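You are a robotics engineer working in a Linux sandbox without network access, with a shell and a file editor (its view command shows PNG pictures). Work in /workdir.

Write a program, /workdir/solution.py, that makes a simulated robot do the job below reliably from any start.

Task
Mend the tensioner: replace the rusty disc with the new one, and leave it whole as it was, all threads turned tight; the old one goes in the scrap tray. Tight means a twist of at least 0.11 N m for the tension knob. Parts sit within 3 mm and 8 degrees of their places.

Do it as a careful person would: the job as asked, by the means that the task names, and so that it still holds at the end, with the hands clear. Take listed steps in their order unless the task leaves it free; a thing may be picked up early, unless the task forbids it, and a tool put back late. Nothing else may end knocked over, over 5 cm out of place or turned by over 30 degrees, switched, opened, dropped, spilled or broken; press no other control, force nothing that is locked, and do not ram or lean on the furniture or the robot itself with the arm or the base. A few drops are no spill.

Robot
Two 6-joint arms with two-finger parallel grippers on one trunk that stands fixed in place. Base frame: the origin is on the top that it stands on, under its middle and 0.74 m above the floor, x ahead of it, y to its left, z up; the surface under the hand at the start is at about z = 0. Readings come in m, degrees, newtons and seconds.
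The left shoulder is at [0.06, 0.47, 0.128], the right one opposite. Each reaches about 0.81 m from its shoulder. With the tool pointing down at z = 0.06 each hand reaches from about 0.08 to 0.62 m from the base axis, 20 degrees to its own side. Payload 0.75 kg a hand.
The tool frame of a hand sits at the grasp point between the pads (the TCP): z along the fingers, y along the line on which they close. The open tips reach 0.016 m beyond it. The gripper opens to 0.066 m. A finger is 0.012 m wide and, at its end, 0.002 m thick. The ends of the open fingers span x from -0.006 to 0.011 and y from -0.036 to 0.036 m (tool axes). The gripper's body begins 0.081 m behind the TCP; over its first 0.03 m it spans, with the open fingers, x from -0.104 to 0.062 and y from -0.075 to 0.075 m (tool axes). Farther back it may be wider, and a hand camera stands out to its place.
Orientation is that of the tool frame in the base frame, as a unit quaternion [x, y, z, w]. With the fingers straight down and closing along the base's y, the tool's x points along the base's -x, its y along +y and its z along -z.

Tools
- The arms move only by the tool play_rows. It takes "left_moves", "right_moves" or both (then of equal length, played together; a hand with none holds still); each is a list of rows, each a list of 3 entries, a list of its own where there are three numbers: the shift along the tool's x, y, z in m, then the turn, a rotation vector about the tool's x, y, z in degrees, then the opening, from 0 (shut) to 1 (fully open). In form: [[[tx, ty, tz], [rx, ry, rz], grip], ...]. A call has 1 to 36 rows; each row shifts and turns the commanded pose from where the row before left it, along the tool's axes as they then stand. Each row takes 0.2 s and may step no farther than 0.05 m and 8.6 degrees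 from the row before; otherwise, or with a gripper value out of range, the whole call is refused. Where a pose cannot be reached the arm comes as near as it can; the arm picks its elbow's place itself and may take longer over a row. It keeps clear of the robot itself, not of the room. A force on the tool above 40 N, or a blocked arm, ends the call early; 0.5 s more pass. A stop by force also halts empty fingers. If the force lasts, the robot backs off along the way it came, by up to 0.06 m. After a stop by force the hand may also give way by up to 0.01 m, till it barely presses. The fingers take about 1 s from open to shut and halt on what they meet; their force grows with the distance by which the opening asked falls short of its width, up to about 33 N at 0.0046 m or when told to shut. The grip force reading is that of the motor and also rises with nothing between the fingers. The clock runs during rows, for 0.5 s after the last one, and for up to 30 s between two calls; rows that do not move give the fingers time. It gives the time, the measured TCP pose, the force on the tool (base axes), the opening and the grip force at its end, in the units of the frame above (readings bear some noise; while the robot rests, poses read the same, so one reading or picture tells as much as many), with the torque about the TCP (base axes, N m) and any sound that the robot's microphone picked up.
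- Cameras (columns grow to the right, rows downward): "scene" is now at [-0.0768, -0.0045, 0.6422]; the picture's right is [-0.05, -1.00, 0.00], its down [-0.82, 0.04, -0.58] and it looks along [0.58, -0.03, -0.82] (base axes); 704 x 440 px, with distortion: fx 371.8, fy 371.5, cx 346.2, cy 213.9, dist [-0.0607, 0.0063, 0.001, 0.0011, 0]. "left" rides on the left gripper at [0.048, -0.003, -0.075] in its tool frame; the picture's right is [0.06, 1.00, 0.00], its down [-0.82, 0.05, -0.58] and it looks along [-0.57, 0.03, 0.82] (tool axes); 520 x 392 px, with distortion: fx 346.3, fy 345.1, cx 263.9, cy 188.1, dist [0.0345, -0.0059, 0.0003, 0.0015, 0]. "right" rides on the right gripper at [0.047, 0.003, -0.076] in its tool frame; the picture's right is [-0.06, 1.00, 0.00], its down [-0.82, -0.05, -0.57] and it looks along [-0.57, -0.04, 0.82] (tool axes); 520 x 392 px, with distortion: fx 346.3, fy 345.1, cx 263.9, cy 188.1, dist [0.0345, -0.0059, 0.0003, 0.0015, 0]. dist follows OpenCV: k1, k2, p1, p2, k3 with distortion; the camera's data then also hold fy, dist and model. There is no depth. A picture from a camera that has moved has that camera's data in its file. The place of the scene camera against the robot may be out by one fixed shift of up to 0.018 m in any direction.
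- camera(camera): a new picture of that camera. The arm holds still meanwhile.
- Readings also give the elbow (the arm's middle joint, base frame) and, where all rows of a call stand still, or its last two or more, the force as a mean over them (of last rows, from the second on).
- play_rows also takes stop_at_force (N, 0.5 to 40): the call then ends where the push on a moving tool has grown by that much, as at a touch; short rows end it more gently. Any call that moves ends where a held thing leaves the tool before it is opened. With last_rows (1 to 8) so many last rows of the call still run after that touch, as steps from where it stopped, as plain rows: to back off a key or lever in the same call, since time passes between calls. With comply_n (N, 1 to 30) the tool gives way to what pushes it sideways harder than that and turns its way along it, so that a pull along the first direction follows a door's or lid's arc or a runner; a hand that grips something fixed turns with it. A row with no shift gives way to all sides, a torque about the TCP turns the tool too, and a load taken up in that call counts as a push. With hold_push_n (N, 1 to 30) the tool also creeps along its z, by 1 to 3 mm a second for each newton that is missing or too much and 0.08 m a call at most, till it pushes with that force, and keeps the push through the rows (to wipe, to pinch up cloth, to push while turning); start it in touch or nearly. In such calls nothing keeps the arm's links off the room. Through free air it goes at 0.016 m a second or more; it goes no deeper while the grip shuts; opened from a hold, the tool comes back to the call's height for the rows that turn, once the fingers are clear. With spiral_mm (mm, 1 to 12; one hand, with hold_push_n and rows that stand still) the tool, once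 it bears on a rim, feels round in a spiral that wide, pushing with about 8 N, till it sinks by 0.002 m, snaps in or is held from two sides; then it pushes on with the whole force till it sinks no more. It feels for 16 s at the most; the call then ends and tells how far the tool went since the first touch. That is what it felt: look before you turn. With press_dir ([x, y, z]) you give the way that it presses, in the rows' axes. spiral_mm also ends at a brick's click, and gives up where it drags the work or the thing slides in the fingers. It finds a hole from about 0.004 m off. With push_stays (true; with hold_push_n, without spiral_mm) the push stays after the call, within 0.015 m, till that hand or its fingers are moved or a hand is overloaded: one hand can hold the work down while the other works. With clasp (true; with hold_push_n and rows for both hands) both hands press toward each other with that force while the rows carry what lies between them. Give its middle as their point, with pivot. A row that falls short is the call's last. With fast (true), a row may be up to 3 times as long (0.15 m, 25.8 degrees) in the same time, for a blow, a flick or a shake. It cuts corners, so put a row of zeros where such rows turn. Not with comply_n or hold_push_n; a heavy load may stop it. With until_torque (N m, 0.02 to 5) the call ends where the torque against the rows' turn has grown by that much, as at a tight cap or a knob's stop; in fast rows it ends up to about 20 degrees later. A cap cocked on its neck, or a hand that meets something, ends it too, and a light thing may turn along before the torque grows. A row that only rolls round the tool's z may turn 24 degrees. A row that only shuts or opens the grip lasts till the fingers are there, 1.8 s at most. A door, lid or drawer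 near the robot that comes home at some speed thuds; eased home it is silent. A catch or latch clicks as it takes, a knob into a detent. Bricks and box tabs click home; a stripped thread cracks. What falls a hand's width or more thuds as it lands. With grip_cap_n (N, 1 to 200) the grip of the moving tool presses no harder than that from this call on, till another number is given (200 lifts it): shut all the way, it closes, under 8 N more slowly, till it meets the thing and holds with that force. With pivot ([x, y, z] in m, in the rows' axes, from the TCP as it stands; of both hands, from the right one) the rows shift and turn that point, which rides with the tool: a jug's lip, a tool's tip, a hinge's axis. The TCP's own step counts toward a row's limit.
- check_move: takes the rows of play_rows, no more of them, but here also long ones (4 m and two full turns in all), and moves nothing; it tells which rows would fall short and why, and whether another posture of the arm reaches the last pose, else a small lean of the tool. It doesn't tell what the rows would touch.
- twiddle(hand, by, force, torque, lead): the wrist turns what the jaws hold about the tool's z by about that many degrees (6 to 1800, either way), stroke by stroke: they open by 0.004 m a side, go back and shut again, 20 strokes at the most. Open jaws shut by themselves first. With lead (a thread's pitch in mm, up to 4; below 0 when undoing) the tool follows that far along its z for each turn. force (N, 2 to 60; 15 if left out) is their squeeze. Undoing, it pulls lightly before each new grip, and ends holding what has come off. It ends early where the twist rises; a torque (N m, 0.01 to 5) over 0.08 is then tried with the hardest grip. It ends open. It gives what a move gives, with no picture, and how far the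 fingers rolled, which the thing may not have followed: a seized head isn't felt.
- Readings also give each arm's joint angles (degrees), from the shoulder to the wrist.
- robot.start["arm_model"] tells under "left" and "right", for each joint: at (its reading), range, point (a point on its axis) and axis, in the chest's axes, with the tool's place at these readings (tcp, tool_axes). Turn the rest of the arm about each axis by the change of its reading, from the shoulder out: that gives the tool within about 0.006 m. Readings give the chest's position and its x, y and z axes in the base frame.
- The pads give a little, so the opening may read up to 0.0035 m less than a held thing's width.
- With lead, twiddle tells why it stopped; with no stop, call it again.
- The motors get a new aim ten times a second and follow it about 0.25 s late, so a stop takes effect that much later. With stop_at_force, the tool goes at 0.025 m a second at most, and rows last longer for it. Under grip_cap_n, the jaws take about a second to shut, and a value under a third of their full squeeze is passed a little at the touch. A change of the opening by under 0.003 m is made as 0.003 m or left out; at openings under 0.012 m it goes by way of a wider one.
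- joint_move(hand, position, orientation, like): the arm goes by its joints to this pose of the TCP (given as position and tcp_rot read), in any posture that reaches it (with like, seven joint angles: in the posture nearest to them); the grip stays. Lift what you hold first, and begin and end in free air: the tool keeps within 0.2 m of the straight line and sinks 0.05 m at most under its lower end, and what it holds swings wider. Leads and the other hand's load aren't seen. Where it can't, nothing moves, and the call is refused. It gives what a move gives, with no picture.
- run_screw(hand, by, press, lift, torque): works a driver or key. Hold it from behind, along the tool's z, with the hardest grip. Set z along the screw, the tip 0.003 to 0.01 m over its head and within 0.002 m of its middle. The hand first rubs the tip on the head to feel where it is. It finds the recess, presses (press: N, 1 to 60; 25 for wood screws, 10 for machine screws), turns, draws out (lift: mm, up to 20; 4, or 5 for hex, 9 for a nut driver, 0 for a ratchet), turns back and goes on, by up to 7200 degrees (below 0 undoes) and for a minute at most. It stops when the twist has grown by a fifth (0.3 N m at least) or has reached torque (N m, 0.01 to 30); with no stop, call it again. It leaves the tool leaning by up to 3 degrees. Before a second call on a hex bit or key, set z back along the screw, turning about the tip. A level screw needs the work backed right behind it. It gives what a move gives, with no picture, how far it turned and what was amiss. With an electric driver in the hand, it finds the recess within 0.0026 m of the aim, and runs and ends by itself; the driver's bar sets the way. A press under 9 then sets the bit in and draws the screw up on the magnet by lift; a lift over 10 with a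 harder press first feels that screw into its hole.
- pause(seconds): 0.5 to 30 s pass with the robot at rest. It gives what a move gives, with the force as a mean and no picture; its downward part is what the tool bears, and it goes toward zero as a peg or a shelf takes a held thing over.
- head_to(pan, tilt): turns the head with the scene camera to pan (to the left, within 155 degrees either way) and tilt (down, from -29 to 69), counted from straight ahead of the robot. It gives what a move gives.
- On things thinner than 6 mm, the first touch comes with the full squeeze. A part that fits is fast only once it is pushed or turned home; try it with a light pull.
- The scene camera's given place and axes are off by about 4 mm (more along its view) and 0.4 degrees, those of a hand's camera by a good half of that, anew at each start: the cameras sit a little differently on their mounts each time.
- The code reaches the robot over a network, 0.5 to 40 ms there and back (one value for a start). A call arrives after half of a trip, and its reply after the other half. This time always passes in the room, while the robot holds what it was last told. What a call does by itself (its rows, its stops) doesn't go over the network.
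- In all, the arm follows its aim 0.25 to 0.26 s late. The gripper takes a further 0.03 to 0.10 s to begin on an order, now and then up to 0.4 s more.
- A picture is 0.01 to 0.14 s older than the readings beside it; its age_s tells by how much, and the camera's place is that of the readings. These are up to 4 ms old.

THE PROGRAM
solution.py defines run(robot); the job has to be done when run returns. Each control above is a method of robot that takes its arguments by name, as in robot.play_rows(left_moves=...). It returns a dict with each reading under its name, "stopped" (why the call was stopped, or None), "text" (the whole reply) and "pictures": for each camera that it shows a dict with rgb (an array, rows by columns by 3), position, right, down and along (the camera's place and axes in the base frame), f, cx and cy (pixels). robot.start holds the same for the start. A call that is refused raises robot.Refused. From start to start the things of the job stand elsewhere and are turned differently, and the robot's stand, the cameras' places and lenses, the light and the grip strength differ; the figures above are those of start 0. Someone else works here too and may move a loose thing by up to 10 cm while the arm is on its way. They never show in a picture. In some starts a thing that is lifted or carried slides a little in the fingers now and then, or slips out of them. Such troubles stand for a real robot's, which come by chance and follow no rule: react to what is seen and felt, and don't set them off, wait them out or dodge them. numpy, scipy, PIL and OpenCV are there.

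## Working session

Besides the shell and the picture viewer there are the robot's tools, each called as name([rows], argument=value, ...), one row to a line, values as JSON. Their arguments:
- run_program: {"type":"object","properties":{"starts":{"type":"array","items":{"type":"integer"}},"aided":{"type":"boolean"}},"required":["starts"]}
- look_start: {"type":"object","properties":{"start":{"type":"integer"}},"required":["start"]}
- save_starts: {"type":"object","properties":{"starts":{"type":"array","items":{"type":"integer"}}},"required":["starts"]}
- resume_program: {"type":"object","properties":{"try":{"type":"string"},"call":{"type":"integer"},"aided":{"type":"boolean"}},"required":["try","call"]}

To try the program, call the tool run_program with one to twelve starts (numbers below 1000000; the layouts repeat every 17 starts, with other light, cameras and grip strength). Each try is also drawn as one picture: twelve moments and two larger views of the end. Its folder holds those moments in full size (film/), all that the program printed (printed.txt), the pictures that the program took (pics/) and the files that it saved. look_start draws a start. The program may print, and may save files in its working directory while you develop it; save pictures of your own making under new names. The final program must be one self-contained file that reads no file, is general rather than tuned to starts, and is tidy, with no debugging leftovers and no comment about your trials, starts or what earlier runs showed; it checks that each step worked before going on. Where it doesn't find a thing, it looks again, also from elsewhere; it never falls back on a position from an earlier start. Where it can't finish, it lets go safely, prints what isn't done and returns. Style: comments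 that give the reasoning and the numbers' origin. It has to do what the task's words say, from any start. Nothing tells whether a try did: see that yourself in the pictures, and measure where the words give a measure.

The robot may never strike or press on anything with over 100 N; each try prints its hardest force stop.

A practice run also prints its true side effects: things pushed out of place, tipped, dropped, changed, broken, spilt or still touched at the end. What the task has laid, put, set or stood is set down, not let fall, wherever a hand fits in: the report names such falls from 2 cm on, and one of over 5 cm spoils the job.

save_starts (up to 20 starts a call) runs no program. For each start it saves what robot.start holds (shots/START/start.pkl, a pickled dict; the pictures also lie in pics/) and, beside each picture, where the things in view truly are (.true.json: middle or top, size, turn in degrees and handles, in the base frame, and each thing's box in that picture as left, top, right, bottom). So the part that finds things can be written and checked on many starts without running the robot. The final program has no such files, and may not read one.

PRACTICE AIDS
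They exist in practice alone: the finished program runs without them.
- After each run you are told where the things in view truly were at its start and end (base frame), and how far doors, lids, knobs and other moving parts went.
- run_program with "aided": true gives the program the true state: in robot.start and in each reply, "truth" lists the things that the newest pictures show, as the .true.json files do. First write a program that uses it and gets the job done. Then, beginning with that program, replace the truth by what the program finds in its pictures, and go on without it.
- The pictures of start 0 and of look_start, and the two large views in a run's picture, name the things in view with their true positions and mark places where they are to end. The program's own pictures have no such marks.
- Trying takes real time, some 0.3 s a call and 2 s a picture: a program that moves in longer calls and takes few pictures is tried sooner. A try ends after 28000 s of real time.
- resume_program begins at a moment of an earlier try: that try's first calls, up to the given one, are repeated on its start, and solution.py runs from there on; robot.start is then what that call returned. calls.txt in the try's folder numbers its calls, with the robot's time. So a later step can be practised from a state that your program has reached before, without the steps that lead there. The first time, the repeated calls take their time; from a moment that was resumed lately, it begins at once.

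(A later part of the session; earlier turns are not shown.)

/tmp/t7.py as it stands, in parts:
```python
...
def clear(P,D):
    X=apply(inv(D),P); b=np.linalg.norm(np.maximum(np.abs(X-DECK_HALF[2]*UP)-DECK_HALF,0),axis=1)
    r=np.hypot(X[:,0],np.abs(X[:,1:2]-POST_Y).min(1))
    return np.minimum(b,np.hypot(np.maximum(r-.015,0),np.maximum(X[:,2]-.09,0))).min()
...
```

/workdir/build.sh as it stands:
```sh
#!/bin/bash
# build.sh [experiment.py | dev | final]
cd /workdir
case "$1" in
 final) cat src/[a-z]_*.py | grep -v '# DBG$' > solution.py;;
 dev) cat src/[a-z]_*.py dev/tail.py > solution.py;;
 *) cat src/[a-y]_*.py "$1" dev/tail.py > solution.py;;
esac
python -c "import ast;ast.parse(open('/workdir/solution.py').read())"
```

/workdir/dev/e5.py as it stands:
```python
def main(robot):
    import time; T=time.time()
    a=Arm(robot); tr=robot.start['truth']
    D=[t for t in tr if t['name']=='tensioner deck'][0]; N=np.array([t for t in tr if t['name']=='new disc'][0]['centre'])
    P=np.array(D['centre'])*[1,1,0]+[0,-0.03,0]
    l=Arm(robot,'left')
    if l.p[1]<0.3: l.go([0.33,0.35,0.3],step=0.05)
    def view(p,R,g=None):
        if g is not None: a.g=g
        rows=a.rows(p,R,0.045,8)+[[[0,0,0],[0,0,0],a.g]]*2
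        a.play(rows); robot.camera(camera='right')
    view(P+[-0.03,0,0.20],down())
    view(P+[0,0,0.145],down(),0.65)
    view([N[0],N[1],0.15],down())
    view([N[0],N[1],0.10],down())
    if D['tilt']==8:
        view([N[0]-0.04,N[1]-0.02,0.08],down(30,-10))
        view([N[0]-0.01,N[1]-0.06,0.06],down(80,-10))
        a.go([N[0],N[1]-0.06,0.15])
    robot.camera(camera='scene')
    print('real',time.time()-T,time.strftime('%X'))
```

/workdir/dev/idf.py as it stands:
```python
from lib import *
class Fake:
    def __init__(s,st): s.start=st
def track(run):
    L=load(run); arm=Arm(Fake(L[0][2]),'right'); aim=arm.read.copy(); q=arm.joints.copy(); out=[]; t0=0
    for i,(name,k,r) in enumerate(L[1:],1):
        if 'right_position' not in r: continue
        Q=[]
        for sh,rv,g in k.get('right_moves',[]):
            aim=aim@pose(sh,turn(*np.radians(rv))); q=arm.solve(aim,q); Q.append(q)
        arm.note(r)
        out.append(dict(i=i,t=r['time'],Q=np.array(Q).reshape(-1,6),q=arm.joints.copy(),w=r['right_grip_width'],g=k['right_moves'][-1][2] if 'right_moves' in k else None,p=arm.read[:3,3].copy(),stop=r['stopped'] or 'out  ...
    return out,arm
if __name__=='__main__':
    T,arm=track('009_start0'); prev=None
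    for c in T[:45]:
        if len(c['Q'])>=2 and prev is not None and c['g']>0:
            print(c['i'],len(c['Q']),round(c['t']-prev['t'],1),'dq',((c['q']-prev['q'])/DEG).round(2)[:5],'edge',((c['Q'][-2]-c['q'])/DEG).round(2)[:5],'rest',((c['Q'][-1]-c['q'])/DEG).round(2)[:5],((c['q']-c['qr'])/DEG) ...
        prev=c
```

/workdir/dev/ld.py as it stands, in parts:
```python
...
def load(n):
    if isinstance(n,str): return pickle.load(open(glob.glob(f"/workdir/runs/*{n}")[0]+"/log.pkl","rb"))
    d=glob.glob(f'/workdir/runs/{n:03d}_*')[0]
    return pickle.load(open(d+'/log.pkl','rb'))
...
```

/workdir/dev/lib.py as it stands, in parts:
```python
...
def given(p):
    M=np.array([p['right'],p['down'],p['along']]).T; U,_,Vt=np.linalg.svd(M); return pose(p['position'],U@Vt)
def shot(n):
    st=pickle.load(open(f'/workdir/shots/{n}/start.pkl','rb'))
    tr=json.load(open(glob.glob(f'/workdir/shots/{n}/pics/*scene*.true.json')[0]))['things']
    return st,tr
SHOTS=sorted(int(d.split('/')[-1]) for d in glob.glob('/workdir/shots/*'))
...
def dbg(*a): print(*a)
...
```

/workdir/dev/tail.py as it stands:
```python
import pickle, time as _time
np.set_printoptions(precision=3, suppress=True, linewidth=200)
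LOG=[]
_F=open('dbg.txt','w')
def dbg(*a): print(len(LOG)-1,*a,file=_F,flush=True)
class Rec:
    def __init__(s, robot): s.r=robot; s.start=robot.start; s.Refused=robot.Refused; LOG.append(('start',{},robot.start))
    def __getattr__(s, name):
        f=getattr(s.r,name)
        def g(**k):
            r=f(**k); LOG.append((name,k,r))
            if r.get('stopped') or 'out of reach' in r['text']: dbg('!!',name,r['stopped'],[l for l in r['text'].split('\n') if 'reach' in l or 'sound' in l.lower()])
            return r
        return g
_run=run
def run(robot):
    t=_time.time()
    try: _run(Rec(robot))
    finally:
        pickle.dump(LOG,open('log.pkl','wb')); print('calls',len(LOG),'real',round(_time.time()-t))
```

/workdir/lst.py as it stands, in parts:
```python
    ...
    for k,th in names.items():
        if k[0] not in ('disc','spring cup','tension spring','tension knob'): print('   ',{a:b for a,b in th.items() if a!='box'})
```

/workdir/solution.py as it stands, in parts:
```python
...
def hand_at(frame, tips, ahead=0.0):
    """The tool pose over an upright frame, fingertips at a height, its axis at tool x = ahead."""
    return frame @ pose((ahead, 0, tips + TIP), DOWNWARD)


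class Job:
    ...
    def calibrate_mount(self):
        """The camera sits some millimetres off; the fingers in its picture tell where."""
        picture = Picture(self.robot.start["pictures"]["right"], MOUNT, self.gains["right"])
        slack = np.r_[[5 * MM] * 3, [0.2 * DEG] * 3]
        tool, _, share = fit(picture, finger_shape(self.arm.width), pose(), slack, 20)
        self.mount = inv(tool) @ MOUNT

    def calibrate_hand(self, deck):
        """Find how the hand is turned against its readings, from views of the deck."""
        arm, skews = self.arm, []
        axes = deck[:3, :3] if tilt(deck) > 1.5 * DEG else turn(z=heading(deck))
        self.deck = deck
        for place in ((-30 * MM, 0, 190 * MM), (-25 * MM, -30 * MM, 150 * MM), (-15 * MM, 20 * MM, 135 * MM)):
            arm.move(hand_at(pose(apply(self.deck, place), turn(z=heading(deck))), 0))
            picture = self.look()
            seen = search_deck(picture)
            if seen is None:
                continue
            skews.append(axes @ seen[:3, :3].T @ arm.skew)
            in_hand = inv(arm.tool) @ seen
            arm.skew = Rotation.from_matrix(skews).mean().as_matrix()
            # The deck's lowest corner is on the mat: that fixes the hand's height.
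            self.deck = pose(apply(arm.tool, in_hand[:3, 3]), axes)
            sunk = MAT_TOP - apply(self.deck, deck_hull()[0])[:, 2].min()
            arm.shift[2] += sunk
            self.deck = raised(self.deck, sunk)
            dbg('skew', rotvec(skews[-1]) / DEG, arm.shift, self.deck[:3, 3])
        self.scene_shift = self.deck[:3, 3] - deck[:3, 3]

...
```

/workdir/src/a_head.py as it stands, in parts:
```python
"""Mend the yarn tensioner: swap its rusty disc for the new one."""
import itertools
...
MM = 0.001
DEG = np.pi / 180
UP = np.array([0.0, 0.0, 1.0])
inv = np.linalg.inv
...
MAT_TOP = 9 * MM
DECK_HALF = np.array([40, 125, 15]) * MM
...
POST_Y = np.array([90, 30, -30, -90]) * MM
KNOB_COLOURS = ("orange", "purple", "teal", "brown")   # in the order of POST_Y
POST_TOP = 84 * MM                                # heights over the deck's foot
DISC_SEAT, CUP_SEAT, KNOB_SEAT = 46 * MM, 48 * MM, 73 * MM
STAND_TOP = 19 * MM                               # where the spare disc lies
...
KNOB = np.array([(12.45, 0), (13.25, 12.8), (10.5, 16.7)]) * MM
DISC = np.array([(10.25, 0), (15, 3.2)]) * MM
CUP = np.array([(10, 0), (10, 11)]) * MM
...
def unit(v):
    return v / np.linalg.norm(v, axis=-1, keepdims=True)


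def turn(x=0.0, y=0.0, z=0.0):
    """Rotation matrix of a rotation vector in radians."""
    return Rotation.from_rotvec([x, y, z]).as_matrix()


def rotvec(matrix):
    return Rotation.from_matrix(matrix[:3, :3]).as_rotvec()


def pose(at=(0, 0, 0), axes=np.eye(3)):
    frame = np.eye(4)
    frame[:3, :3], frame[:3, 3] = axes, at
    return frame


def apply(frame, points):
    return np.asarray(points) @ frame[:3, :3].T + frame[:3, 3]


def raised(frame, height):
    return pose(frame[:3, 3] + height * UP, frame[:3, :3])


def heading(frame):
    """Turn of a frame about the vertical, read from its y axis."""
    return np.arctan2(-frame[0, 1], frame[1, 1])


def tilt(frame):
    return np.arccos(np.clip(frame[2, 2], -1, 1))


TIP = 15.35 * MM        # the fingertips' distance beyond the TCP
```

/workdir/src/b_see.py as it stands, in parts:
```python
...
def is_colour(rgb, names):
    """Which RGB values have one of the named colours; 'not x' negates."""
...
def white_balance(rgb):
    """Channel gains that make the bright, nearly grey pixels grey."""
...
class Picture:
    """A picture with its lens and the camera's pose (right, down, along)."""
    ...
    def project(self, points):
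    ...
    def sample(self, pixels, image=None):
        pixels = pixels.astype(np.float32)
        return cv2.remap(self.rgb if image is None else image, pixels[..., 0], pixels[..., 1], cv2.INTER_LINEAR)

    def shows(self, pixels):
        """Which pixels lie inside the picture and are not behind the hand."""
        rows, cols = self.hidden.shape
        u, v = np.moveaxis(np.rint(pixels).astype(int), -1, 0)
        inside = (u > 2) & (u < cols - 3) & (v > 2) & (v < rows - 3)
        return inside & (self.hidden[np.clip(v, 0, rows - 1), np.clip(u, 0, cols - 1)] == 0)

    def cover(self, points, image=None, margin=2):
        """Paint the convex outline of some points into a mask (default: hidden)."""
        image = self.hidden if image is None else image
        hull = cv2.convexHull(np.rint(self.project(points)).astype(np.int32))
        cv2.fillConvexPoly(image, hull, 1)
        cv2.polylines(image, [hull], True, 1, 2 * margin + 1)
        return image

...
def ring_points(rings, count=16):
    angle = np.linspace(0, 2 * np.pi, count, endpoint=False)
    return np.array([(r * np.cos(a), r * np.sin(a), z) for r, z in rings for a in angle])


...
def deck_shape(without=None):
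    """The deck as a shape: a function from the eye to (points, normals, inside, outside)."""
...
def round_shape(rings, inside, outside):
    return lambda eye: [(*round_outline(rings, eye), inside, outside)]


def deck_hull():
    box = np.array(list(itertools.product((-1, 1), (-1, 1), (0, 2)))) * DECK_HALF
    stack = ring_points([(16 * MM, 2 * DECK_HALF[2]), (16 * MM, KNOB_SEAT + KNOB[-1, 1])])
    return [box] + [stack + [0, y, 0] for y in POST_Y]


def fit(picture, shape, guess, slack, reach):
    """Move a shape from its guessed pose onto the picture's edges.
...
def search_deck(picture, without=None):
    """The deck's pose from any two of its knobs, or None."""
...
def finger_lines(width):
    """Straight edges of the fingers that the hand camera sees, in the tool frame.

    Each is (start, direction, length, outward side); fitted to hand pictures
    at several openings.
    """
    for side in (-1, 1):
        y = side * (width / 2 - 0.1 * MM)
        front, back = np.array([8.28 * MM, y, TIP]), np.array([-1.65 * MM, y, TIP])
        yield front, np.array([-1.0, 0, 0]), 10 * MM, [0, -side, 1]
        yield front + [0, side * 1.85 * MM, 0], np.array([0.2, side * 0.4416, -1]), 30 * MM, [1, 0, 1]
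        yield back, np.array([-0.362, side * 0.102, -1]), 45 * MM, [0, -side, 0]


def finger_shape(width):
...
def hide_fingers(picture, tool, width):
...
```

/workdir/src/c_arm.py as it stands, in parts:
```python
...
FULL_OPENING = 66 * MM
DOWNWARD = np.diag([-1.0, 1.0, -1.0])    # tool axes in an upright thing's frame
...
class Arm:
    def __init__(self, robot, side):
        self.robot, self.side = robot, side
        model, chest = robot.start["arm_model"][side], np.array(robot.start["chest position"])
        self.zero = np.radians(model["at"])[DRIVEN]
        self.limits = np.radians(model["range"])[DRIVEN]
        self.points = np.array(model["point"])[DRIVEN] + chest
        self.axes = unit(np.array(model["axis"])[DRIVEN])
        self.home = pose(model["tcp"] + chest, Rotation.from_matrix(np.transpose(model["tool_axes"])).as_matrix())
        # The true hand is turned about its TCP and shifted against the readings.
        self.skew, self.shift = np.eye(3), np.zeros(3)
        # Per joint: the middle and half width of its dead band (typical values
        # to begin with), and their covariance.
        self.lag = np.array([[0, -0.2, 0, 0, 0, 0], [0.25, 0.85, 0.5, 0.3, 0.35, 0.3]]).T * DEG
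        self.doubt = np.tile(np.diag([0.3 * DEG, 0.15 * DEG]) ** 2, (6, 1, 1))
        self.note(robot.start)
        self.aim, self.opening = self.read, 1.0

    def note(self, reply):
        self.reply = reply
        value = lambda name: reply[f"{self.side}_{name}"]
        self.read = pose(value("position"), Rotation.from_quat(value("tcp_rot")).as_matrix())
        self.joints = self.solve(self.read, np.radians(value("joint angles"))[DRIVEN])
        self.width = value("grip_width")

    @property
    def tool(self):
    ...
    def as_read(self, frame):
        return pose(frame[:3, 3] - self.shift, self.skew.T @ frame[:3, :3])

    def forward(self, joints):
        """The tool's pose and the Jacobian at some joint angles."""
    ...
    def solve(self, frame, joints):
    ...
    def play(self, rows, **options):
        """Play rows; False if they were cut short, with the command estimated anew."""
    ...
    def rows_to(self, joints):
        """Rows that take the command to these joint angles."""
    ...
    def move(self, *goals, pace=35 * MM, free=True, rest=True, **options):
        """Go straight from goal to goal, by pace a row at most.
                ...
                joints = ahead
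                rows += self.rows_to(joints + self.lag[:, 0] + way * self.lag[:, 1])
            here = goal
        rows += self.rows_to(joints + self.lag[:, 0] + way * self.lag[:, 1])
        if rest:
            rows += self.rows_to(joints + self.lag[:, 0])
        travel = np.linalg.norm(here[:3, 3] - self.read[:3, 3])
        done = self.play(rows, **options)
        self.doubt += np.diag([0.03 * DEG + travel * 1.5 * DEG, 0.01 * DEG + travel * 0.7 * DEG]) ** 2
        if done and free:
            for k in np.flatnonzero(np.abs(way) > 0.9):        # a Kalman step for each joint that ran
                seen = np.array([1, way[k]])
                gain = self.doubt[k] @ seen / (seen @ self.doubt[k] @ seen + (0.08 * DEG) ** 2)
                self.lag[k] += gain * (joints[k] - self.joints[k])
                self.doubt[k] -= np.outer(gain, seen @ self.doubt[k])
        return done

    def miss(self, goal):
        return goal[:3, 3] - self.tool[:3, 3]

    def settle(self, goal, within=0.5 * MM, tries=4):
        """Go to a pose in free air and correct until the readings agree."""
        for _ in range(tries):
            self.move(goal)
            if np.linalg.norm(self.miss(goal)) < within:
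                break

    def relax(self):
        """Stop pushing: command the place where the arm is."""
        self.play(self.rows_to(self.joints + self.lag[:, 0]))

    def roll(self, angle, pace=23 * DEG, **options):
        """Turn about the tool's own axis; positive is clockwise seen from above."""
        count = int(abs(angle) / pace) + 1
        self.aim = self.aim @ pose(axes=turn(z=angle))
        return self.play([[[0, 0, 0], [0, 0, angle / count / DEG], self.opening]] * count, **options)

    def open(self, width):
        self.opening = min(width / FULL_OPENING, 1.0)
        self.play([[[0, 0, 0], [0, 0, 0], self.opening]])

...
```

```bash
cd /workdir && python - <<'E'
s=open('src/c_arm.py').read()
s=s.replace("[[0, -0.2, 0, 0, 0, 0], [0.25, 0.85, 0.5, 0.3, 0.35, 0.3]]","[[0, -0.5, 0, 0, 0, 0], [0.18, 1.05, 0.38, 0.17, 0.22, 0.25]]")
s=s.replace("np.diag([0.3 * DEG, 0.15 * DEG]) ** 2","np.diag([0.25 * DEG, 0.07 * DEG]) ** 2")
s=s.replace("[0.03 * DEG + travel * 1.5 * DEG, 0.01 * DEG + travel * 0.7 * DEG]","[0.02 * DEG + travel * 0.8 * DEG, 0.005 * DEG + travel * 0.3 * DEG]")
s=s.replace("(0.08 * DEG) ** 2","(0.14 * DEG) ** 2")
s=s.replace("within=0.5 * MM, tries=4","within=1 * MM, tries=4")
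s=s.replace('''        for _ in range(tries):
            self.move(goal)
            if np.linalg.norm(self.miss(goal)) < within:
                break
''','''        for _ in range(tries):
            if np.linalg.norm(self.miss(goal)) < within:
                break
            self.move(goal)
            dbg("     settle", self.miss(goal) / MM)  # DBG
''')
s=s.replace('''        self.width = value("grip_width")
''','''        self.width = value("grip_width")
        self.force, self.torque = np.array(value("contact_force")), np.array(value("ft_torque"))
''')
s=s.replace('''    def relax(self):
        """Stop pushing: command the place where the arm is."""
        self.play(self.rows_to(self.joints + self.lag[:, 0]))
''','''    def lean(self, offset=np.zeros(3)):
        """Rows that aim at an offset from where the arm is, inside the dead band.

        A blocked arm then pushes with about 0.7 N a millimetre; a free one only creeps.
        """
        joints = self.solve(pose(offset) @ self.read, self.joints)
        return self.rows_to(joints + self.lag[:, 0])

    def still(self, count=1):
        return [[[0, 0, 0], [0, 0, 0], self.opening]] * count
''')
s=s[:s.index("    def roll(")]+'''    def rolling(self, angle, pace=23.5 * DEG):
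        """Rows that turn about the tool's own axis; positive is clockwise seen from above."""
        count = int(abs(angle) / pace) + 1
        self.aim = self.aim @ pose(axes=turn(z=angle))
        return [[[0, 0, 0], [0, 0, angle / count / DEG], self.opening]] * count

    def opening_to(self, width):
        """A row that lasts until the fingers are there."""
        self.opening = min(width / FULL_OPENING, 1.0)
        return self.still()


'''
open('src/c_arm.py','w').write(s)
E
cat > src/b_table.py <<'E'
# ---------------------------------------------------------------------------
# Maps of the table, on a grid that spans what the arms can reach.
# ---------------------------------------------------------------------------
CELL = 2 * MM
GRID = np.stack(np.meshgrid(np.arange(0.05, 0.56, CELL), np.arange(-0.5, 0.42, CELL), 0, indexing="ij"), -1)[:, :, 0]


def look_up(chart, points):
    index = np.rint((points[..., :2] - GRID[0, 0, :2]) / CELL).astype(int)
    return chart[tuple(np.moveaxis(np.clip(index, 0, np.array(chart.shape) - 1), -1, 0))]


def from_above(picture, colour, height):
    """Where a level plane shows a colour, and where it is in view at all."""
    pixels = picture.project(GRID + height * UP)
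    seen = picture.shows(pixels)
    return is_colour(picture.sample(pixels), colour) & seen, seen


def depth_inside(mask):
    return cv2.distanceTransform(mask.astype(np.uint8), cv2.DIST_L2, 5) * CELL


def largest_patch(mask):
    """The convex outline of the largest patch, filled."""
    patch = np.zeros(mask.shape, np.uint8)
    contours, _ = cv2.findContours(mask.astype(np.uint8), cv2.RETR_EXTERNAL, cv2.CHAIN_APPROX_SIMPLE)
    if contours:
        cv2.fillConvexPoly(patch, cv2.convexHull(max(contours, key=cv2.contourArea)), 1)
    return patch > 0


def hide_deck(picture, deck):
    for hull in deck_hull():
        picture.cover(apply(deck, hull), margin=1)


def round_spots(picture, colour, radius, height, area):
    """Places in an area where a round patch of that colour and size stands alone, best first."""
    hit, seen = from_above(picture, colour, height)
    span = int(1.8 * radius / CELL)
    away = np.hypot(*np.mgrid[-span:span + 1, -span:span + 1]) * CELL / radius
    shares = []
    for kernel in (away < 0.85, (away > 1.3) & (away < 1.8)):
        kernel = np.float32(kernel / kernel.sum())
        in_view = cv2.filter2D(np.float32(seen), -1, kernel)
        shares.append(np.where(in_view > 0.35, cv2.filter2D(np.float32(hit), -1, kernel) / (in_view + 1e-6), np.nan))
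    score = np.nan_to_num(shares[0] - shares[1]) * area
    spots = []
    while score.max() > 0.45 and len(spots) < 3:
        spots.append(GRID.reshape(-1, 3)[score.argmax()] + height * UP)
        dbg("      spot", spots[-1], score.max())  # DBG
        score[np.linalg.norm(GRID[..., :2] - spots[-1][:2], axis=-1) < 2 * radius] = 0
    return spots


def hand_points(width):
    """Points on the fingers, the camera and the underside of the gripper's body (tool frame)."""
    fingers = [(x, side * y, TIP - back)
               for back in np.arange(0, 0.097, 0.008) for side in (-1, 1)
               for x in (8.3 * MM + 0.2 * back, 3.3 * MM, -1.7 * MM - 0.362 * back)
               for y in (width / 2, width / 2 + 2 * MM + 0.44 * back)]
    camera = itertools.product((0.03, 0.047, 0.065), (-0.018, 0, 0.018), (-0.066,))
    body = itertools.product(np.linspace(-0.104, 0.062, 12), np.linspace(-0.075, 0.075, 11), (-0.081,))
    return np.array([*fingers, *camera, *body])


def deck_distance(deck, points):
    """How far points are from the deck and the stacks on its posts."""
    local = apply(inv(deck), points)
    box = np.linalg.norm(np.maximum(np.abs(local - DECK_HALF[2] * UP) - DECK_HALF, 0), axis=-1)
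    beside = np.hypot(local[..., 0], np.abs(local[..., 1:2] - POST_Y).min(-1)) - DISC[1, 0]
    above = local[..., 2] - KNOB_SEAT - KNOB[-1, 1]
    return np.minimum(box, np.hypot(np.maximum(beside, 0), np.maximum(above, 0)))


E
cat > src/d_job.py <<'E'
# ---------------------------------------------------------------------------
# The job
# ---------------------------------------------------------------------------
# The right hand's camera on its mount, in the tool frame, as the task gives it.
MOUNT = pose((47 * MM, 2.8 * MM, -76.5 * MM), Rotation.from_matrix(
    [[-0.0601, -0.8164, -0.5744], [0.9982, -0.0492, -0.0346], [0, -0.5754, 0.8179]]).as_matrix())
PAD = 3.3 * MM           # the middle of the fingertips along the tool's x
ROLL_END = 168 * DEG     # the wrist rolls 175 degrees either way
TRAY_FLOOR, TRAY_RIM = 13 * MM, 29 * MM
GRIP = 15                # N


class Part:
    """A loose part: how it looks, where it sits on the post and how it is held."""

    def __init__(self, name, rings, colour, seat, tips, ahead=PAD):
        self.name, self.rings, self.colour, self.seat = name, rings, colour, seat
        self.tips = tips              # height of the fingertips over its underside
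        self.ahead = ahead            # its axis along the tool's x
        self.radius = rings[:, 0].max()
        self.place = None             # its pose on the table; None while it is on the post

    def shape(self, outside=None):
        other = self.colour[4:] if self.colour.startswith("not ") else "not " + self.colour
        return round_shape(self.rings, self.colour, outside or other)

    def grasp(self, frame):
        return hand_at(frame, self.tips, self.ahead)


def given_frame(data):
    axes = np.transpose([data["right"], data["down"], data["along"]])
    return pose(data["position"], Rotation.from_matrix(axes).as_matrix())


def hand_at(frame, tips, ahead=0.0):
    """The tool pose over an upright frame, fingertips at a height, its axis at tool x = ahead."""
    return frame @ pose((ahead, 0, tips + TIP), DOWNWARD)


class Job:
    def __init__(self, robot):
        self.robot = robot
        self.arm = Arm(robot, "right")
        self.gains = {name: white_balance(data["rgb"]) for name, data in robot.start["pictures"].items()}
        self.scene_shift = np.zeros(3)
        self.mount = MOUNT
        self.deck = self.post = self.mat = self.room = None
        self.held = self.in_hand = None
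        self.knob = Part("knob", KNOB, None, KNOB_SEAT, 5 * MM, ahead=0)
        self.cup = Part("spring cup", CUP, "black", CUP_SEAT, 5.5 * MM)
        self.old = Part("rusty disc", DISC, "rust", DISC_SEAT, -0.3 * MM)
        self.new = Part("new disc", DISC, "not mat", DISC_SEAT, -0.5 * MM)

    # -- pictures ------------------------------------------------------------
    def scene(self, data=None):
        data = data or self.robot.camera(camera="scene")["pictures"]["scene"]
        return Picture(data, pose(self.scene_shift) @ given_frame(data), self.gains["scene"])

    def look(self):
        data = self.robot.camera(camera="right")["pictures"]["right"]
        picture = Picture(data, self.arm.tool @ self.mount, self.gains["right"])
        hide_fingers(picture, self.arm.tool, self.arm.width)
        keep(self, data)  # DBG
        return picture

    def track_deck(self, picture):
        slack = np.r_[[3 * MM] * 3, 0.1 * DEG, 0.1 * DEG, 2 * DEG]
        deck, good, share = fit(picture, deck_shape(self.post), self.deck, slack, 12)
        dbg("  deck", (deck[:3, 3] - self.deck[:3, 3]) / MM, rotvec(inv(self.deck) @ deck) / DEG, good, round(share, 2))  # DBG
        self.deck = deck

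    def on_post(self, height):
        """The deck's frame, moved to the post that is worked on and up it."""
        return self.deck @ pose((0, POST_Y[self.post], height))

    # -- getting ready -------------------------------------------------------
    def calibrate_mount(self):
        """The camera sits some millimetres off; the fingers in its picture tell where."""
        picture = Picture(self.robot.start["pictures"]["right"], MOUNT, self.gains["right"])
        slack = np.r_[[5 * MM] * 3, [0.2 * DEG] * 3]
        tool, _, share = fit(picture, finger_shape(self.arm.width), pose(), slack, 20)
        self.mount = inv(tool) @ MOUNT

    def calibrate_hand(self, deck):
        """Find how the hand is turned against its readings, from views of the deck."""
        arm, skews, rust = self.arm, [], np.zeros(len(POST_Y))
        axes = deck[:3, :3] if tilt(deck) > 1.5 * DEG else turn(z=heading(deck))
        self.deck = deck
        for place in ((-30 * MM, 0, 190 * MM), (-15 * MM, 20 * MM, 145 * MM), (-20 * MM, -30 * MM, 140 * MM)):
            arm.move(hand_at(pose(apply(self.deck, place), turn(z=heading(deck))), 0))
            picture = self.look()
            seen = search_deck(picture)
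            if seen is None:
                continue
            rust += rust_shares(picture, seen)
            skews.append(axes @ seen[:3, :3].T @ arm.skew)
            in_hand = inv(arm.tool) @ seen
            arm.skew = Rotation.from_matrix(skews).mean().as_matrix()
            # The deck's lowest corner is on the mat: that fixes the hand's height.
            self.deck = pose(apply(arm.tool, in_hand[:3, 3]), axes)
            sunk = MAT_TOP - apply(self.deck, deck_hull()[0])[:, 2].min()
            arm.shift[2] += sunk
            self.deck = raised(self.deck, sunk)
            dbg("skew", rotvec(skews[-1]) / DEG, arm.shift, self.deck[:3, 3], rust)  # DBG
        self.scene_shift = self.deck[:3, 3] - deck[:3, 3]
        self.post = int(rust.argmax())
        self.knob.colour = KNOB_COLOURS[self.post]

    def survey(self):
        first = self.robot.start["pictures"]["scene"]
        deck = search_deck(self.scene(first))
        left = Arm(self.robot, "left")
        if left.read[1, 3] < 0.35:
            left.move(pose((0.35, 0.42, 0.3), left.read[:3, :3]), pace=48 * MM)
        self.calibrate_mount()
        self.calibrate_hand(deck)
        picture = self.scene(first)
        green, _ = from_above(picture, "mat", MAT_TOP)
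        self.mat, self.room = largest_patch(green), depth_inside(green)
        hide_deck(picture, self.deck)
        spots = round_spots(picture, "not mat red", self.new.radius, STAND_TOP + 3 * MM, self.mat)
        self.new.place = pose([*spots[0][:2], STAND_TOP])

    # -- moving about --------------------------------------------------------
    def clearance(self, tool, width):
        """The hand's least distance from the deck, from loose parts and from what stands behind the mat."""
        points = apply(tool, hand_points(width))
        gaps = [deck_distance(self.deck, points).min(), GRID[self.mat][:, 0].max() + 10 * MM - points[:, 0].max()]
        return min(gaps)

    def travel(self, goal):
        """Go over the top of the knobs, if the straight way is not free."""
        arm = self.arm
        safe = apply(self.deck, np.concatenate(deck_hull()))[:, 2].max() + TIP + 18 * MM
        over = [raised(end, safe - end[2, 3]) for end in (arm.tool, goal) if end[2, 3] < safe - 3 * MM]
        arm.move(*over, goal)

    def show(self, tag, goal=None):  # DBG
        a = self.arm  # DBG
        dbg(tag, a.reply["time"], "" if goal is None else a.miss(goal) / MM, "w", a.width, "F", a.force, "T", a.torque[2])  # DBG

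    # -- gripping ------------------------------------------------------------
    def grip(self, part, frame, force=GRIP):
        arm = self.arm
        arm.play(arm.opening_to(0) * 2, grip_cap_n=force)
        self.held, self.in_hand = part, inv(arm.tool) @ frame
        self.in_hand[1, 3] = 0                 # the jaws centre it
        self.show("grip " + part.name, part.grasp(frame))  # DBG

    def let_go(self):
        arm = self.arm
        arm.play(arm.lean() + arm.opening_to(2 * self.held.radius + 9 * MM))
        self.held = None

    def holding_at(self, frame):
        """The tool pose that brings the held part to a frame."""
        return frame @ pose(axes=DOWNWARD) @ pose(-self.in_hand[:3, 3])

    def measure_in_hand(self, picture):
        part, tool = self.held, self.arm.tool
        slack = np.r_[2 * MM, 0.3 * MM, 1 * MM, 0, 0, 0]
        frame, good, share = fit(picture, part.shape(), tool @ self.in_hand, slack, 10)
        dbg("  in hand", self.in_hand[:3, 3] / MM, (inv(tool) @ frame)[:3, 3] / MM, good, round(share, 2))  # DBG

    def take_off(self, part):
        """Lift a part off the post."""
        arm = self.arm
        arm.opening_to(2 * part.radius + 9 * MM)
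        self.travel(hand_at(self.on_post(POST_TOP), 22 * MM, part.ahead))
        self.track_deck(self.look())
        seat = self.on_post(part.seat)
        arm.settle(part.grasp(seat))
        self.look()  # DBG
        self.grip(part, seat)
        self.lift_off()

    def lift_off(self):
        self.arm.move(self.holding_at(self.on_post(POST_TOP + 20 * MM)), pace=8 * MM, free=False)
        self.show("lifted")  # DBG
        self.measure_in_hand(self.look())

    def park(self, part):
        """Stand the held part on a free spot of the mat, as near the post as the hand allows."""
        arm, room = self.arm, self.room.copy()
        for other in (self.knob, self.cup, self.new):
            if other.place is not None and other is not part:
                room = np.minimum(room, np.linalg.norm(GRID[..., :2] - other.place[:2, 3], axis=-1) - 25 * MM)
        room = np.minimum(room, deck_distance(self.deck, GRID + MAT_TOP * UP))
        spots = GRID[::4, ::4][((room > 35 * MM) & self.mat & (GRID[..., 0] > 0.17))[::4, ::4]] + MAT_TOP * UP
        cost = np.linalg.norm(spots - self.on_post(0)[:3, 3], axis=1) + 0.5 * np.linalg.norm(spots - arm.points[0], axis=1)
        for spot in spots[cost.argsort()]:
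            place = pose(spot, turn(z=heading(self.deck)))
            if self.clearance(self.holding_at(place), 2 * part.radius + 12 * MM) > 12 * MM:
                break
        dbg("park at", spot)  # DBG
        self.travel(self.holding_at(raised(place, 12 * MM)))
        self.measure_in_hand(self.look())
        arm.move(self.holding_at(raised(place, -1.5 * MM)), pace=5 * MM, free=False)
        self.show("down", self.holding_at(place))  # DBG
        part.place = pose([*(arm.tool @ self.in_hand)[:2, 3], MAT_TOP], place[:3, :3])
        self.let_go()
        arm.move(raised(arm.tool, 35 * MM))
        self.look()  # DBG

    def fetch(self, part):
        """Pick a part up from the table."""
        arm, width = self.arm, 2 * part.radius + 12 * MM
        yaws = heading(self.deck) + np.array([0, 30, -30, 60, -60, 90, -90, 120]) * DEG
        frames = [pose(part.place[:3, 3], turn(z=yaw)) for yaw in yaws]
        frame = max(frames, key=lambda frame: min(self.clearance(part.grasp(frame), width), 12 * MM))
        dbg("fetch", part.name, heading(frame) / DEG, self.clearance(part.grasp(frame), width))  # DBG
        arm.opening_to(width)
        for height, reach in ((70 * MM, 20), (30 * MM, 10)):
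            (self.travel if height > 50 * MM else arm.move)(raised(part.grasp(frame), height))
            slack = np.r_[5 * MM, 5 * MM, 1 * MM, 0, 0, 0]
            found, good, share = fit(self.look(), part.shape(), frame, slack, reach)
            dbg("  seen", (found - frame)[:3, 3] / MM, good, round(share, 2))  # DBG
            frame = found
        arm.settle(part.grasp(frame))
        self.look()  # DBG
        self.grip(part, frame)
        arm.move(raised(arm.tool, 30 * MM), pace=8 * MM, free=False)
        self.measure_in_hand(self.look())
        part.place = None

    def thread_on(self, depth):
        """Bring the held part's hole over the post and down it by some depth."""
        arm = self.arm
        self.travel(self.holding_at(self.on_post(POST_TOP + 18 * MM)))
        picture = self.look()
        self.track_deck(picture)
        self.measure_in_hand(picture)
        arm.settle(self.holding_at(self.on_post(POST_TOP + 4 * MM)), 0.8 * MM)
        self.track_deck(self.look())  # DBG
        goal = self.holding_at(self.on_post(POST_TOP - depth))
        arm.move(goal, pace=3 * MM, free=False, rest=False)
        self.show("probe", goal)  # DBG
        self.look()  # DBG
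        if arm.miss(goal)[2] < -depth / 2:
            arm.play(arm.still(4), hold_push_n=4, spiral_mm=4)
            dbg(arm.reply["text"][:400])  # DBG
            self.show("spiral", goal)  # DBG
            arm.aim = arm.forward(arm.joints + arm.lag[:, 0])[0]
            arm.doubt[:, 0, 0] += (0.5 * DEG) ** 2
            self.look()  # DBG

    def put_on(self, part):
        self.thread_on(6 * MM)
        goal = self.holding_at(self.on_post(part.seat))
        self.arm.move(goal, pace=6 * MM, free=False)
        self.show("seated", goal)  # DBG
        self.let_go()
        self.arm.move(hand_at(self.on_post(POST_TOP), 22 * MM), pace=15 * MM)
        self.look()  # DBG

    # -- the tray ------------------------------------------------------------
    def plan_scrap(self):
        """A tool pose that lays the held disc into the tray; it leans outward for reach."""
        arm = self.arm
        red, _ = from_above(self.scene(), "red", (TRAY_FLOOR + TRAY_RIM) / 2)
        inside = depth_inside(largest_patch(red))
        spots = GRID[::3, ::3][inside[::3, ::3] > max(inside.max() - 14 * MM, 22 * MM)]
        points = hand_points(2 * self.old.radius + 9 * MM)
        outward = np.arctan2(*(spots.mean(0) - arm.points[0])[1::-1])
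        plans = []
        for lean, way, yaw in itertools.product(np.arange(0, 46, 5) * DEG, np.array([-50, -25, 0, 25, 50]) * DEG, np.arange(-75, 211, 15) * DEG):
            axes = turn(lean * np.sin(outward + way), -lean * np.cos(outward + way)) @ turn(z=yaw)
            height = TRAY_FLOOR + 7 * MM + self.old.radius * np.sin(lean)
            tool = self.holding_at(pose(height * UP, axes))
            wrist = spots + apply(tool, apply(inv(arm.home), arm.points[4]))
            near = spots[np.linalg.norm(wrist - arm.points[1], axis=1) < 0.6]
            if not len(near):
                continue
            hand = apply(tool, points) + near[:, None]
            rim = np.hypot(np.maximum(look_up(inside, hand) - 4 * MM, 0), np.maximum(hand[..., 2] - TRAY_RIM, 0))
            gap = np.minimum(deck_distance(self.deck, hand), rim).min(1)
            worth = np.minimum(gap, 14 * MM) + 0.2 * look_up(inside, near) - lean * 0.05 * MM / DEG - abs(yaw - 60 * DEG) * 0.01 * MM / DEG
            plans.append((worth.max(), gap[worth.argmax()], lean, way, yaw, pose(near[worth.argmax()]) @ tool))
        best = max(plans, key=lambda plan: plan[0])
        dbg("scrap", best[1] / MM, np.array(best[2:5]) / DEG, best[-1][:3, 3], inside.max(), look_up(inside, (best[-1] @ self.in_hand)[:3, 3]))  # DBG
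        return best[-1]

    def scrap(self):
        arm, goal = self.arm, self.plan_scrap()
        safe = apply(self.deck, np.concatenate(deck_hull()))[:, 2].max() + TIP + 25 * MM
        back = arm.tool
        high = raised(goal, safe - goal[2, 3])
        arm.move(raised(back, safe - back[2, 3]), high, raised(goal, 30 * MM))
        self.show("over tray", raised(goal, 30 * MM))  # DBG
        self.look()  # DBG
        arm.move(goal, pace=8 * MM, free=False)
        self.show("in tray", goal)  # DBG
        self.let_go()
        arm.move(high)
        self.look()  # DBG
        arm.move(raised(back, safe - back[2, 3]))

    # -- the knob ------------------------------------------------------------
    def is_fast(self):
        """A light pull tells whether the held knob is on its thread."""
        arm = self.arm
        before = arm.tool[2, 3]
        arm.play(arm.lean(8 * MM * self.deck[:3, 2]) + arm.still(2))
        dbg("  pull", arm.force, (arm.tool[2, 3] - before) / MM)  # DBG
        if arm.force[2] < -4:
            return True
        arm.move(arm.tool @ pose(-3.5 * MM * UP), free=False, rest=False)
        dbg("  pull2", arm.force, (arm.tool[2, 3] - before) / MM)  # DBG
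        return arm.force[2] < -5

    def regrip(self, height, roll, force=GRIP):
        """Centre the open jaws on the knob, roll the wrist to one end and shut them."""
        arm = self.arm
        knob = self.on_post(height)
        spin = roll - arm.joints[5]
        arm.play(arm.rolling(spin))
        goal = pose(self.knob.grasp(knob)[:3, 3], self.aligned())
        arm.settle(goal, 1.2 * MM, 3)
        self.grip(self.knob, knob, force)

    def aligned(self):
        """The hand's axes as they are, but with its z exactly down the post."""
        axes = self.arm.tool[:3, :3]
        return turn(*np.cross(axes[:, 2], -self.deck[:3, 2])) @ axes

    def check_deck(self, height):
        """Face the deck again and see where it is now."""
        arm = self.arm
        facing = arm.solve(arm.as_read(hand_at(self.on_post(height), 0)), arm.joints * [1, 1, 1, 1, 1, 0])
        arm.play(arm.rolling(facing[5] - arm.joints[5]))
        picture = self.look()
        self.track_deck(picture)
        knob, good, share = fit(picture, self.knob.shape(), self.on_post(height), np.r_[0.3 * MM, 0.3 * MM, 2 * MM, 0, 0, 0], 8)
        dbg("  knob", height / MM, (inv(self.on_post(0)) @ knob)[:3, 3] / MM, good)  # DBG

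    def unscrew(self):
        arm, height = self.arm, KNOB_SEAT
        arm.opening_to(2 * self.knob.radius + 9 * MM)
        self.travel(hand_at(self.on_post(POST_TOP), 22 * MM))
        self.track_deck(self.look())
        arm.move(self.knob.grasp(self.on_post(height)))
        for stroke in range(12):
            self.regrip(height, ROLL_END)
            arm.play(arm.lean(3 * MM * self.deck[:3, 2]) + arm.rolling(-2 * ROLL_END))
            height += 0.93 * MM
            self.show("stroke", self.knob.grasp(self.on_post(height)))  # DBG
            if not self.is_fast():
                break
            self.let_go()
            if stroke % 2 == 0:
                self.check_deck(height)
        arm.move(arm.tool @ pose(-20 * MM * UP), pace=8 * MM, free=False)
        arm.play(arm.rolling(60 * DEG - arm.joints[5]))
        self.in_hand = pose(self.in_hand[:3, 3], DOWNWARD)
        self.measure_in_hand(self.look())

    def screw_on(self):
        arm, height = self.arm, KNOB_SEAT + 6 * MM
        self.thread_on(4.5 * MM)
        arm.play(arm.lean(-3 * MM * self.deck[:3, 2]) + arm.rolling(-ROLL_END - arm.joints[5]))
        self.show("back", self.knob.grasp(self.on_post(height)))  # DBG
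        for stroke in range(9):
            arm.play(arm.lean(-4 * MM * self.deck[:3, 2]))
            tight = not arm.play(arm.rolling(2 * ROLL_END, 23.5 * DEG if stroke < 5 else 10 * DEG), until_torque=0.12)
            height -= 0.93 * MM
            self.show("stroke", self.knob.grasp(self.on_post(height)))  # DBG
            dbg(arm.joints[5] / DEG, arm.reply["stopped"])  # DBG
            if tight:
                break
            if stroke == 0:
                self.is_fast()
            self.let_go()
            if stroke % 2 == 0:
                self.check_deck(height)
            self.regrip(height, -ROLL_END, 10)
        self.let_go()
        self.check_deck(KNOB_SEAT)
        arm.move(raised(arm.tool, 0.12))

    def steps(self):
        return [
            self.survey,
            self.unscrew,
            lambda: self.park(self.knob),
            lambda: self.take_off(self.cup),
            lambda: self.park(self.cup),
            lambda: self.take_off(self.old),
            self.scrap,
            lambda: self.fetch(self.new),
            lambda: self.put_on(self.new),
            lambda: self.fetch(self.cup),
            lambda: self.put_on(self.cup),
            lambda: self.fetch(self.knob),
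            self.screw_on,
        ]


E
cat >> src/b_see.py <<'E'
def rust_shares(picture, deck):
    """For each post, how much of its upper disc's face is rusty, on the side toward the camera."""
    shares = []
    for y in POST_Y:
        face = apply(deck, ring_points([(12 * MM, 2.5 * MM), (13.5 * MM, 3.2 * MM)], 32) + [0, y, DISC_SEAT])
        middle = face.mean(0)
        face = face[unit(face - middle)[:, :2] @ unit((picture.eye - middle)[:2]) > 0.3]
        pixels = picture.project(face)
        shares.append(np.mean(is_colour(picture.sample(pixels[None])[0], "rust") & picture.shows(pixels)))
    return np.array(shares)


E
cat > src/z_run.py <<'E'
def run(robot):
    job = start_job(robot)
    for number, step in enumerate(job.steps()):
        if skip(job, number): continue  # DBG
        step()
E
cat >> dev/tail.py <<'E'
import copy, zlib, base64
KEPT={}
def state(job):
    r,job.robot,job.arm.robot=job.robot,None,None; rep,job.arm.reply=job.arm.reply,{'time':0}
    d={k:({'__part':v.__dict__} if isinstance(v,Part) else v) for k,v in job.__dict__.items() if k not in('arm','held')}
    d['__held']=[k for k,v in job.__dict__.items() if v is job.held and k!='held' and v is not None]; d['__arm']=job.arm.__dict__
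    s=pickle.dumps(d); job.robot=job.arm.robot=r; job.arm.reply=rep; return s
def restore(s,robot):
    d=pickle.loads(s); job=Job.__new__(Job); job.arm=Arm.__new__(Arm); job.arm.__dict__.update(d.pop('__arm')); h=d.pop('__held')
    for k,v in d.items():
        if isinstance(v,dict) and '__part' in v: p=Part.__new__(Part); p.__dict__.update(v['__part']); v=p
        setattr(job,k,v)
    job.held=getattr(job,h[0]) if h else None; job.robot=job.arm.robot=robot; return job
def keep(job,data):
    KEPT[len(LOG)-1]=dict(tool=job.arm.tool,mount=job.mount,gains=job.gains['right'],width=job.arm.width,deck=job.deck,post=job.post,held=job.held and job.held.name,in_hand=copy.copy(job.in_hand))
    LOG[-1][2]['kept']=KEPT[len(LOG)-1]
RESUME=None
def start_job(robot):
    return restore(zlib.decompress(base64.b64decode(RESUME[1])),robot) if RESUME else Job(robot)
def skip(job,number):
    if RESUME and number<RESUME[0]: return True
    dbg('=== step',number,job.arm.reply['time']); open(f'state{number}.z','wb').write(zlib.compress(state(job))); return False
E
cat >> dev/lib.py <<'E'
def keep(*a): pass
def pics(run):
    L=load(run); out={}
    for i,(n,k,r) in enumerate(L):
        if 'kept' in r:
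            K=r['kept']; pic=Picture(r['pictures']['right'],K['tool']@K['mount'],K['gains']); hide_fingers(pic,K['tool'],K['width']); pic.K=K; pic.raw=r['pictures']['right']['rgb']; pic.truth=r.get('truth'); out[i]=pic
    return out
E
cat > /tmp/t8.py <<'E'
import sys; sys.path.insert(0,'/workdir/dev')
from idf import *
import lib
out=[]
lib.dbg=lambda *a: out.append(a)
for n in SHOTS:
    st,tr=shot(n); job=Job(Fake(st)); p=st['pictures']['scene']; D=search_deck(job.scene(p))
    job.scene_shift=np.array(tr[0]['centre'])-apply(D,[0,0,0.042]); job.deck=pose(job.scene_shift)@D; job.post=2
    pic=job.scene(p); green,_=from_above(pic,'mat',MAT_TOP); job.mat,job.room=largest_patch(green),depth_inside(green); hide_deck(pic,job.deck)
    out.clear(); spots=round_spots(pic,'not mat red',0.015,0.022,job.mat); N=[t for t in tr if t['name']=='new disc'][0]['centre']
    s=[round(float(o[2]),2) for o in out]
    if n<17:
        job.in_hand=inv(job.old.grasp(pose())); job.scene=lambda: Job.scene(job,p); t=time.time(); job.plan_scrap(); print(n,((spots[0]-N)/MM).round()[:2],s,out[-1][1:],round(time.time()-t,1))
    else: print(n,((spots[0]-N)/MM).round()[:2],s,end='; ')
E
python /tmp/t8.py
```

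```text
0 [-2. -1.] [1.0] (np.float64(14.88995712228578), array([40.,  0., 60.]), array([0.2883, 0.207 , 0.0433]), np.float32(0.048), np.float32(0.046000004)) 0.2
1 [-1. -1.] [1.0] (np.float64(17.21222690288033), array([20.,  0., 60.]), array([0.2362, 0.1577, 0.0404]), np.float32(0.047181398), np.float32(0.047181398)) 0.8
2 [-1.  0.] [1.0] (np.float64(17.410850100931683), array([20.,  0., 60.]), array([0.2541, 0.1577, 0.0404]), np.float32(0.046000004), np.float32(0.046000004)) 0.7
3 [-1. -2.] [1.0] (np.float64(17.178188794869264), array([ 30., -50.,  15.]), array([0.2857, 0.1402, 0.0422]), np.float32(0.048), np.float32(0.048)) 0.9
4 [ 0. -2.] [1.0] (np.float64(14.694042473059108), array([ 20., -50.,  45.]), array([0.1916, 0.1478, 0.0404]), np.float32(0.0447566), np.float32(0.044756595)) 1.1
5 [-2. -1.] [1.0] (np.float64(9.335161315492115), array([ 35., -50.,  90.]), array([0.1921, 0.1172, 0.0418]), np.float32(0.043544196), np.float32(0.043162793)) 1.6
6 [-1.  2.] [0.99] (np.float64(15.82891563262943), array([40.,  0., 75.]), array([0.2521, 0.2251, 0.0433]), np.float32(0.048), np.float32(0.0447876)) 0.1
7 [1. 0.] [1.0] (np.float64(14.440442564595422), array([30.,  0., 60.]), array([0.2534, 0.1912, 0.0421]), np.float32(0.046000004), np.float32(0.046000004)) 0.3
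8 [-1.  1.] [1.0] (np.float64(12.000000104308128), array([ 35., -50.,  30.]), array([0.2961, 0.1468, 0.0428]), np.float32(0.046000004), np.float32(0.038000003)) 0.8
9 [-2.  1.] [1.0] (np.float64(16.259593584959266), array([15.,  0., 60.]), array([0.2545, 0.141 , 0.0393]), np.float32(0.0467876), np.float32(0.045575198)) 0.8
10 [-1. -2.] [1.0] (np.float64(14.821011698917738), array([25.,  0., 75.]), array([0.1994, 0.1807, 0.0414]), np.float32(0.046000004), np.float32(0.046000004)) 0.8
11 [-1. -1.] [1.0] (np.float64(14.423672579497097), array([20., 25., 90.]), array([0.1892, 0.1641, 0.0404]), np.float32(0.046000004), np.float32(0.046000004)) 1.0
12 [-3.  1.] [1.0] (np.float64(13.637803794806853), array([ 25.,   0., 105.]), array([0.2928, 0.163 , 0.0411]), np.float32(0.048), np.float32(0.046000004)) 0.6
13 [-3. -1.] [1.0] (np.float64(14.622927711156297), array([ 15., -50.,  90.]), array([0.3102, 0.0962, 0.0387]), np.float32(0.046000004), np.float32(0.036000002)) 1.1
14 [ 3. -2.] [0.99] (np.float64(14.784838705871847), array([ 20., -50.,  45.]), array([0.1916, 0.1419, 0.0403]), np.float32(0.045544196), np.float32(0.045150395)) 1.3
15 [ 1. -2.] [1.0] (np.float64(14.417569913887194), array([30.,  0., 60.]), array([0.2475, 0.1792, 0.0421]), np.float32(0.047575198), np.float32(0.047575198)) 0.5
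16 [-1. -1.] [1.0] (np.float64(14.00010277580303), array([ 20., -25.,  60.]), array([0.2878, 0.1351, 0.0404]), np.float32(0.048), np.float32(0.046000004)) 0.7
17 [ 0. -3.] [1.0]; 18 [-3.  0.] [0.98]; 19 [1. 0.] [0.99]; 20 [ 1. -2.] [0.99]; 21 [ 0. -2.] [1.0]; 22 [ 0. -3.] [1.0]; 23 [-1. -2.] [1.0]; 24 [1. 0.] [1.0]; 25 [-2. -1.] [1.0]; 26 [ 0. -1.] [1.0]; 27 [ 1. -2.] [1.0]; 28 [-1. -1.] [1.0]; 29 [-3.  1.] [1.0]; 30 [-1. -1.] [0.97]; 31 [-1. -2.] [1.0]; 32 [-1. -2.] [1.0]; 33 [-1.  0.] [1.0]; 41 [-1.  2.] [1.0]; 58 [-1.  2.] [1.0]; 1007 [ 0. -2.] [1.0]; 
```

```bash
cd /workdir && ./build.sh dev
```

```text
(no output)
```

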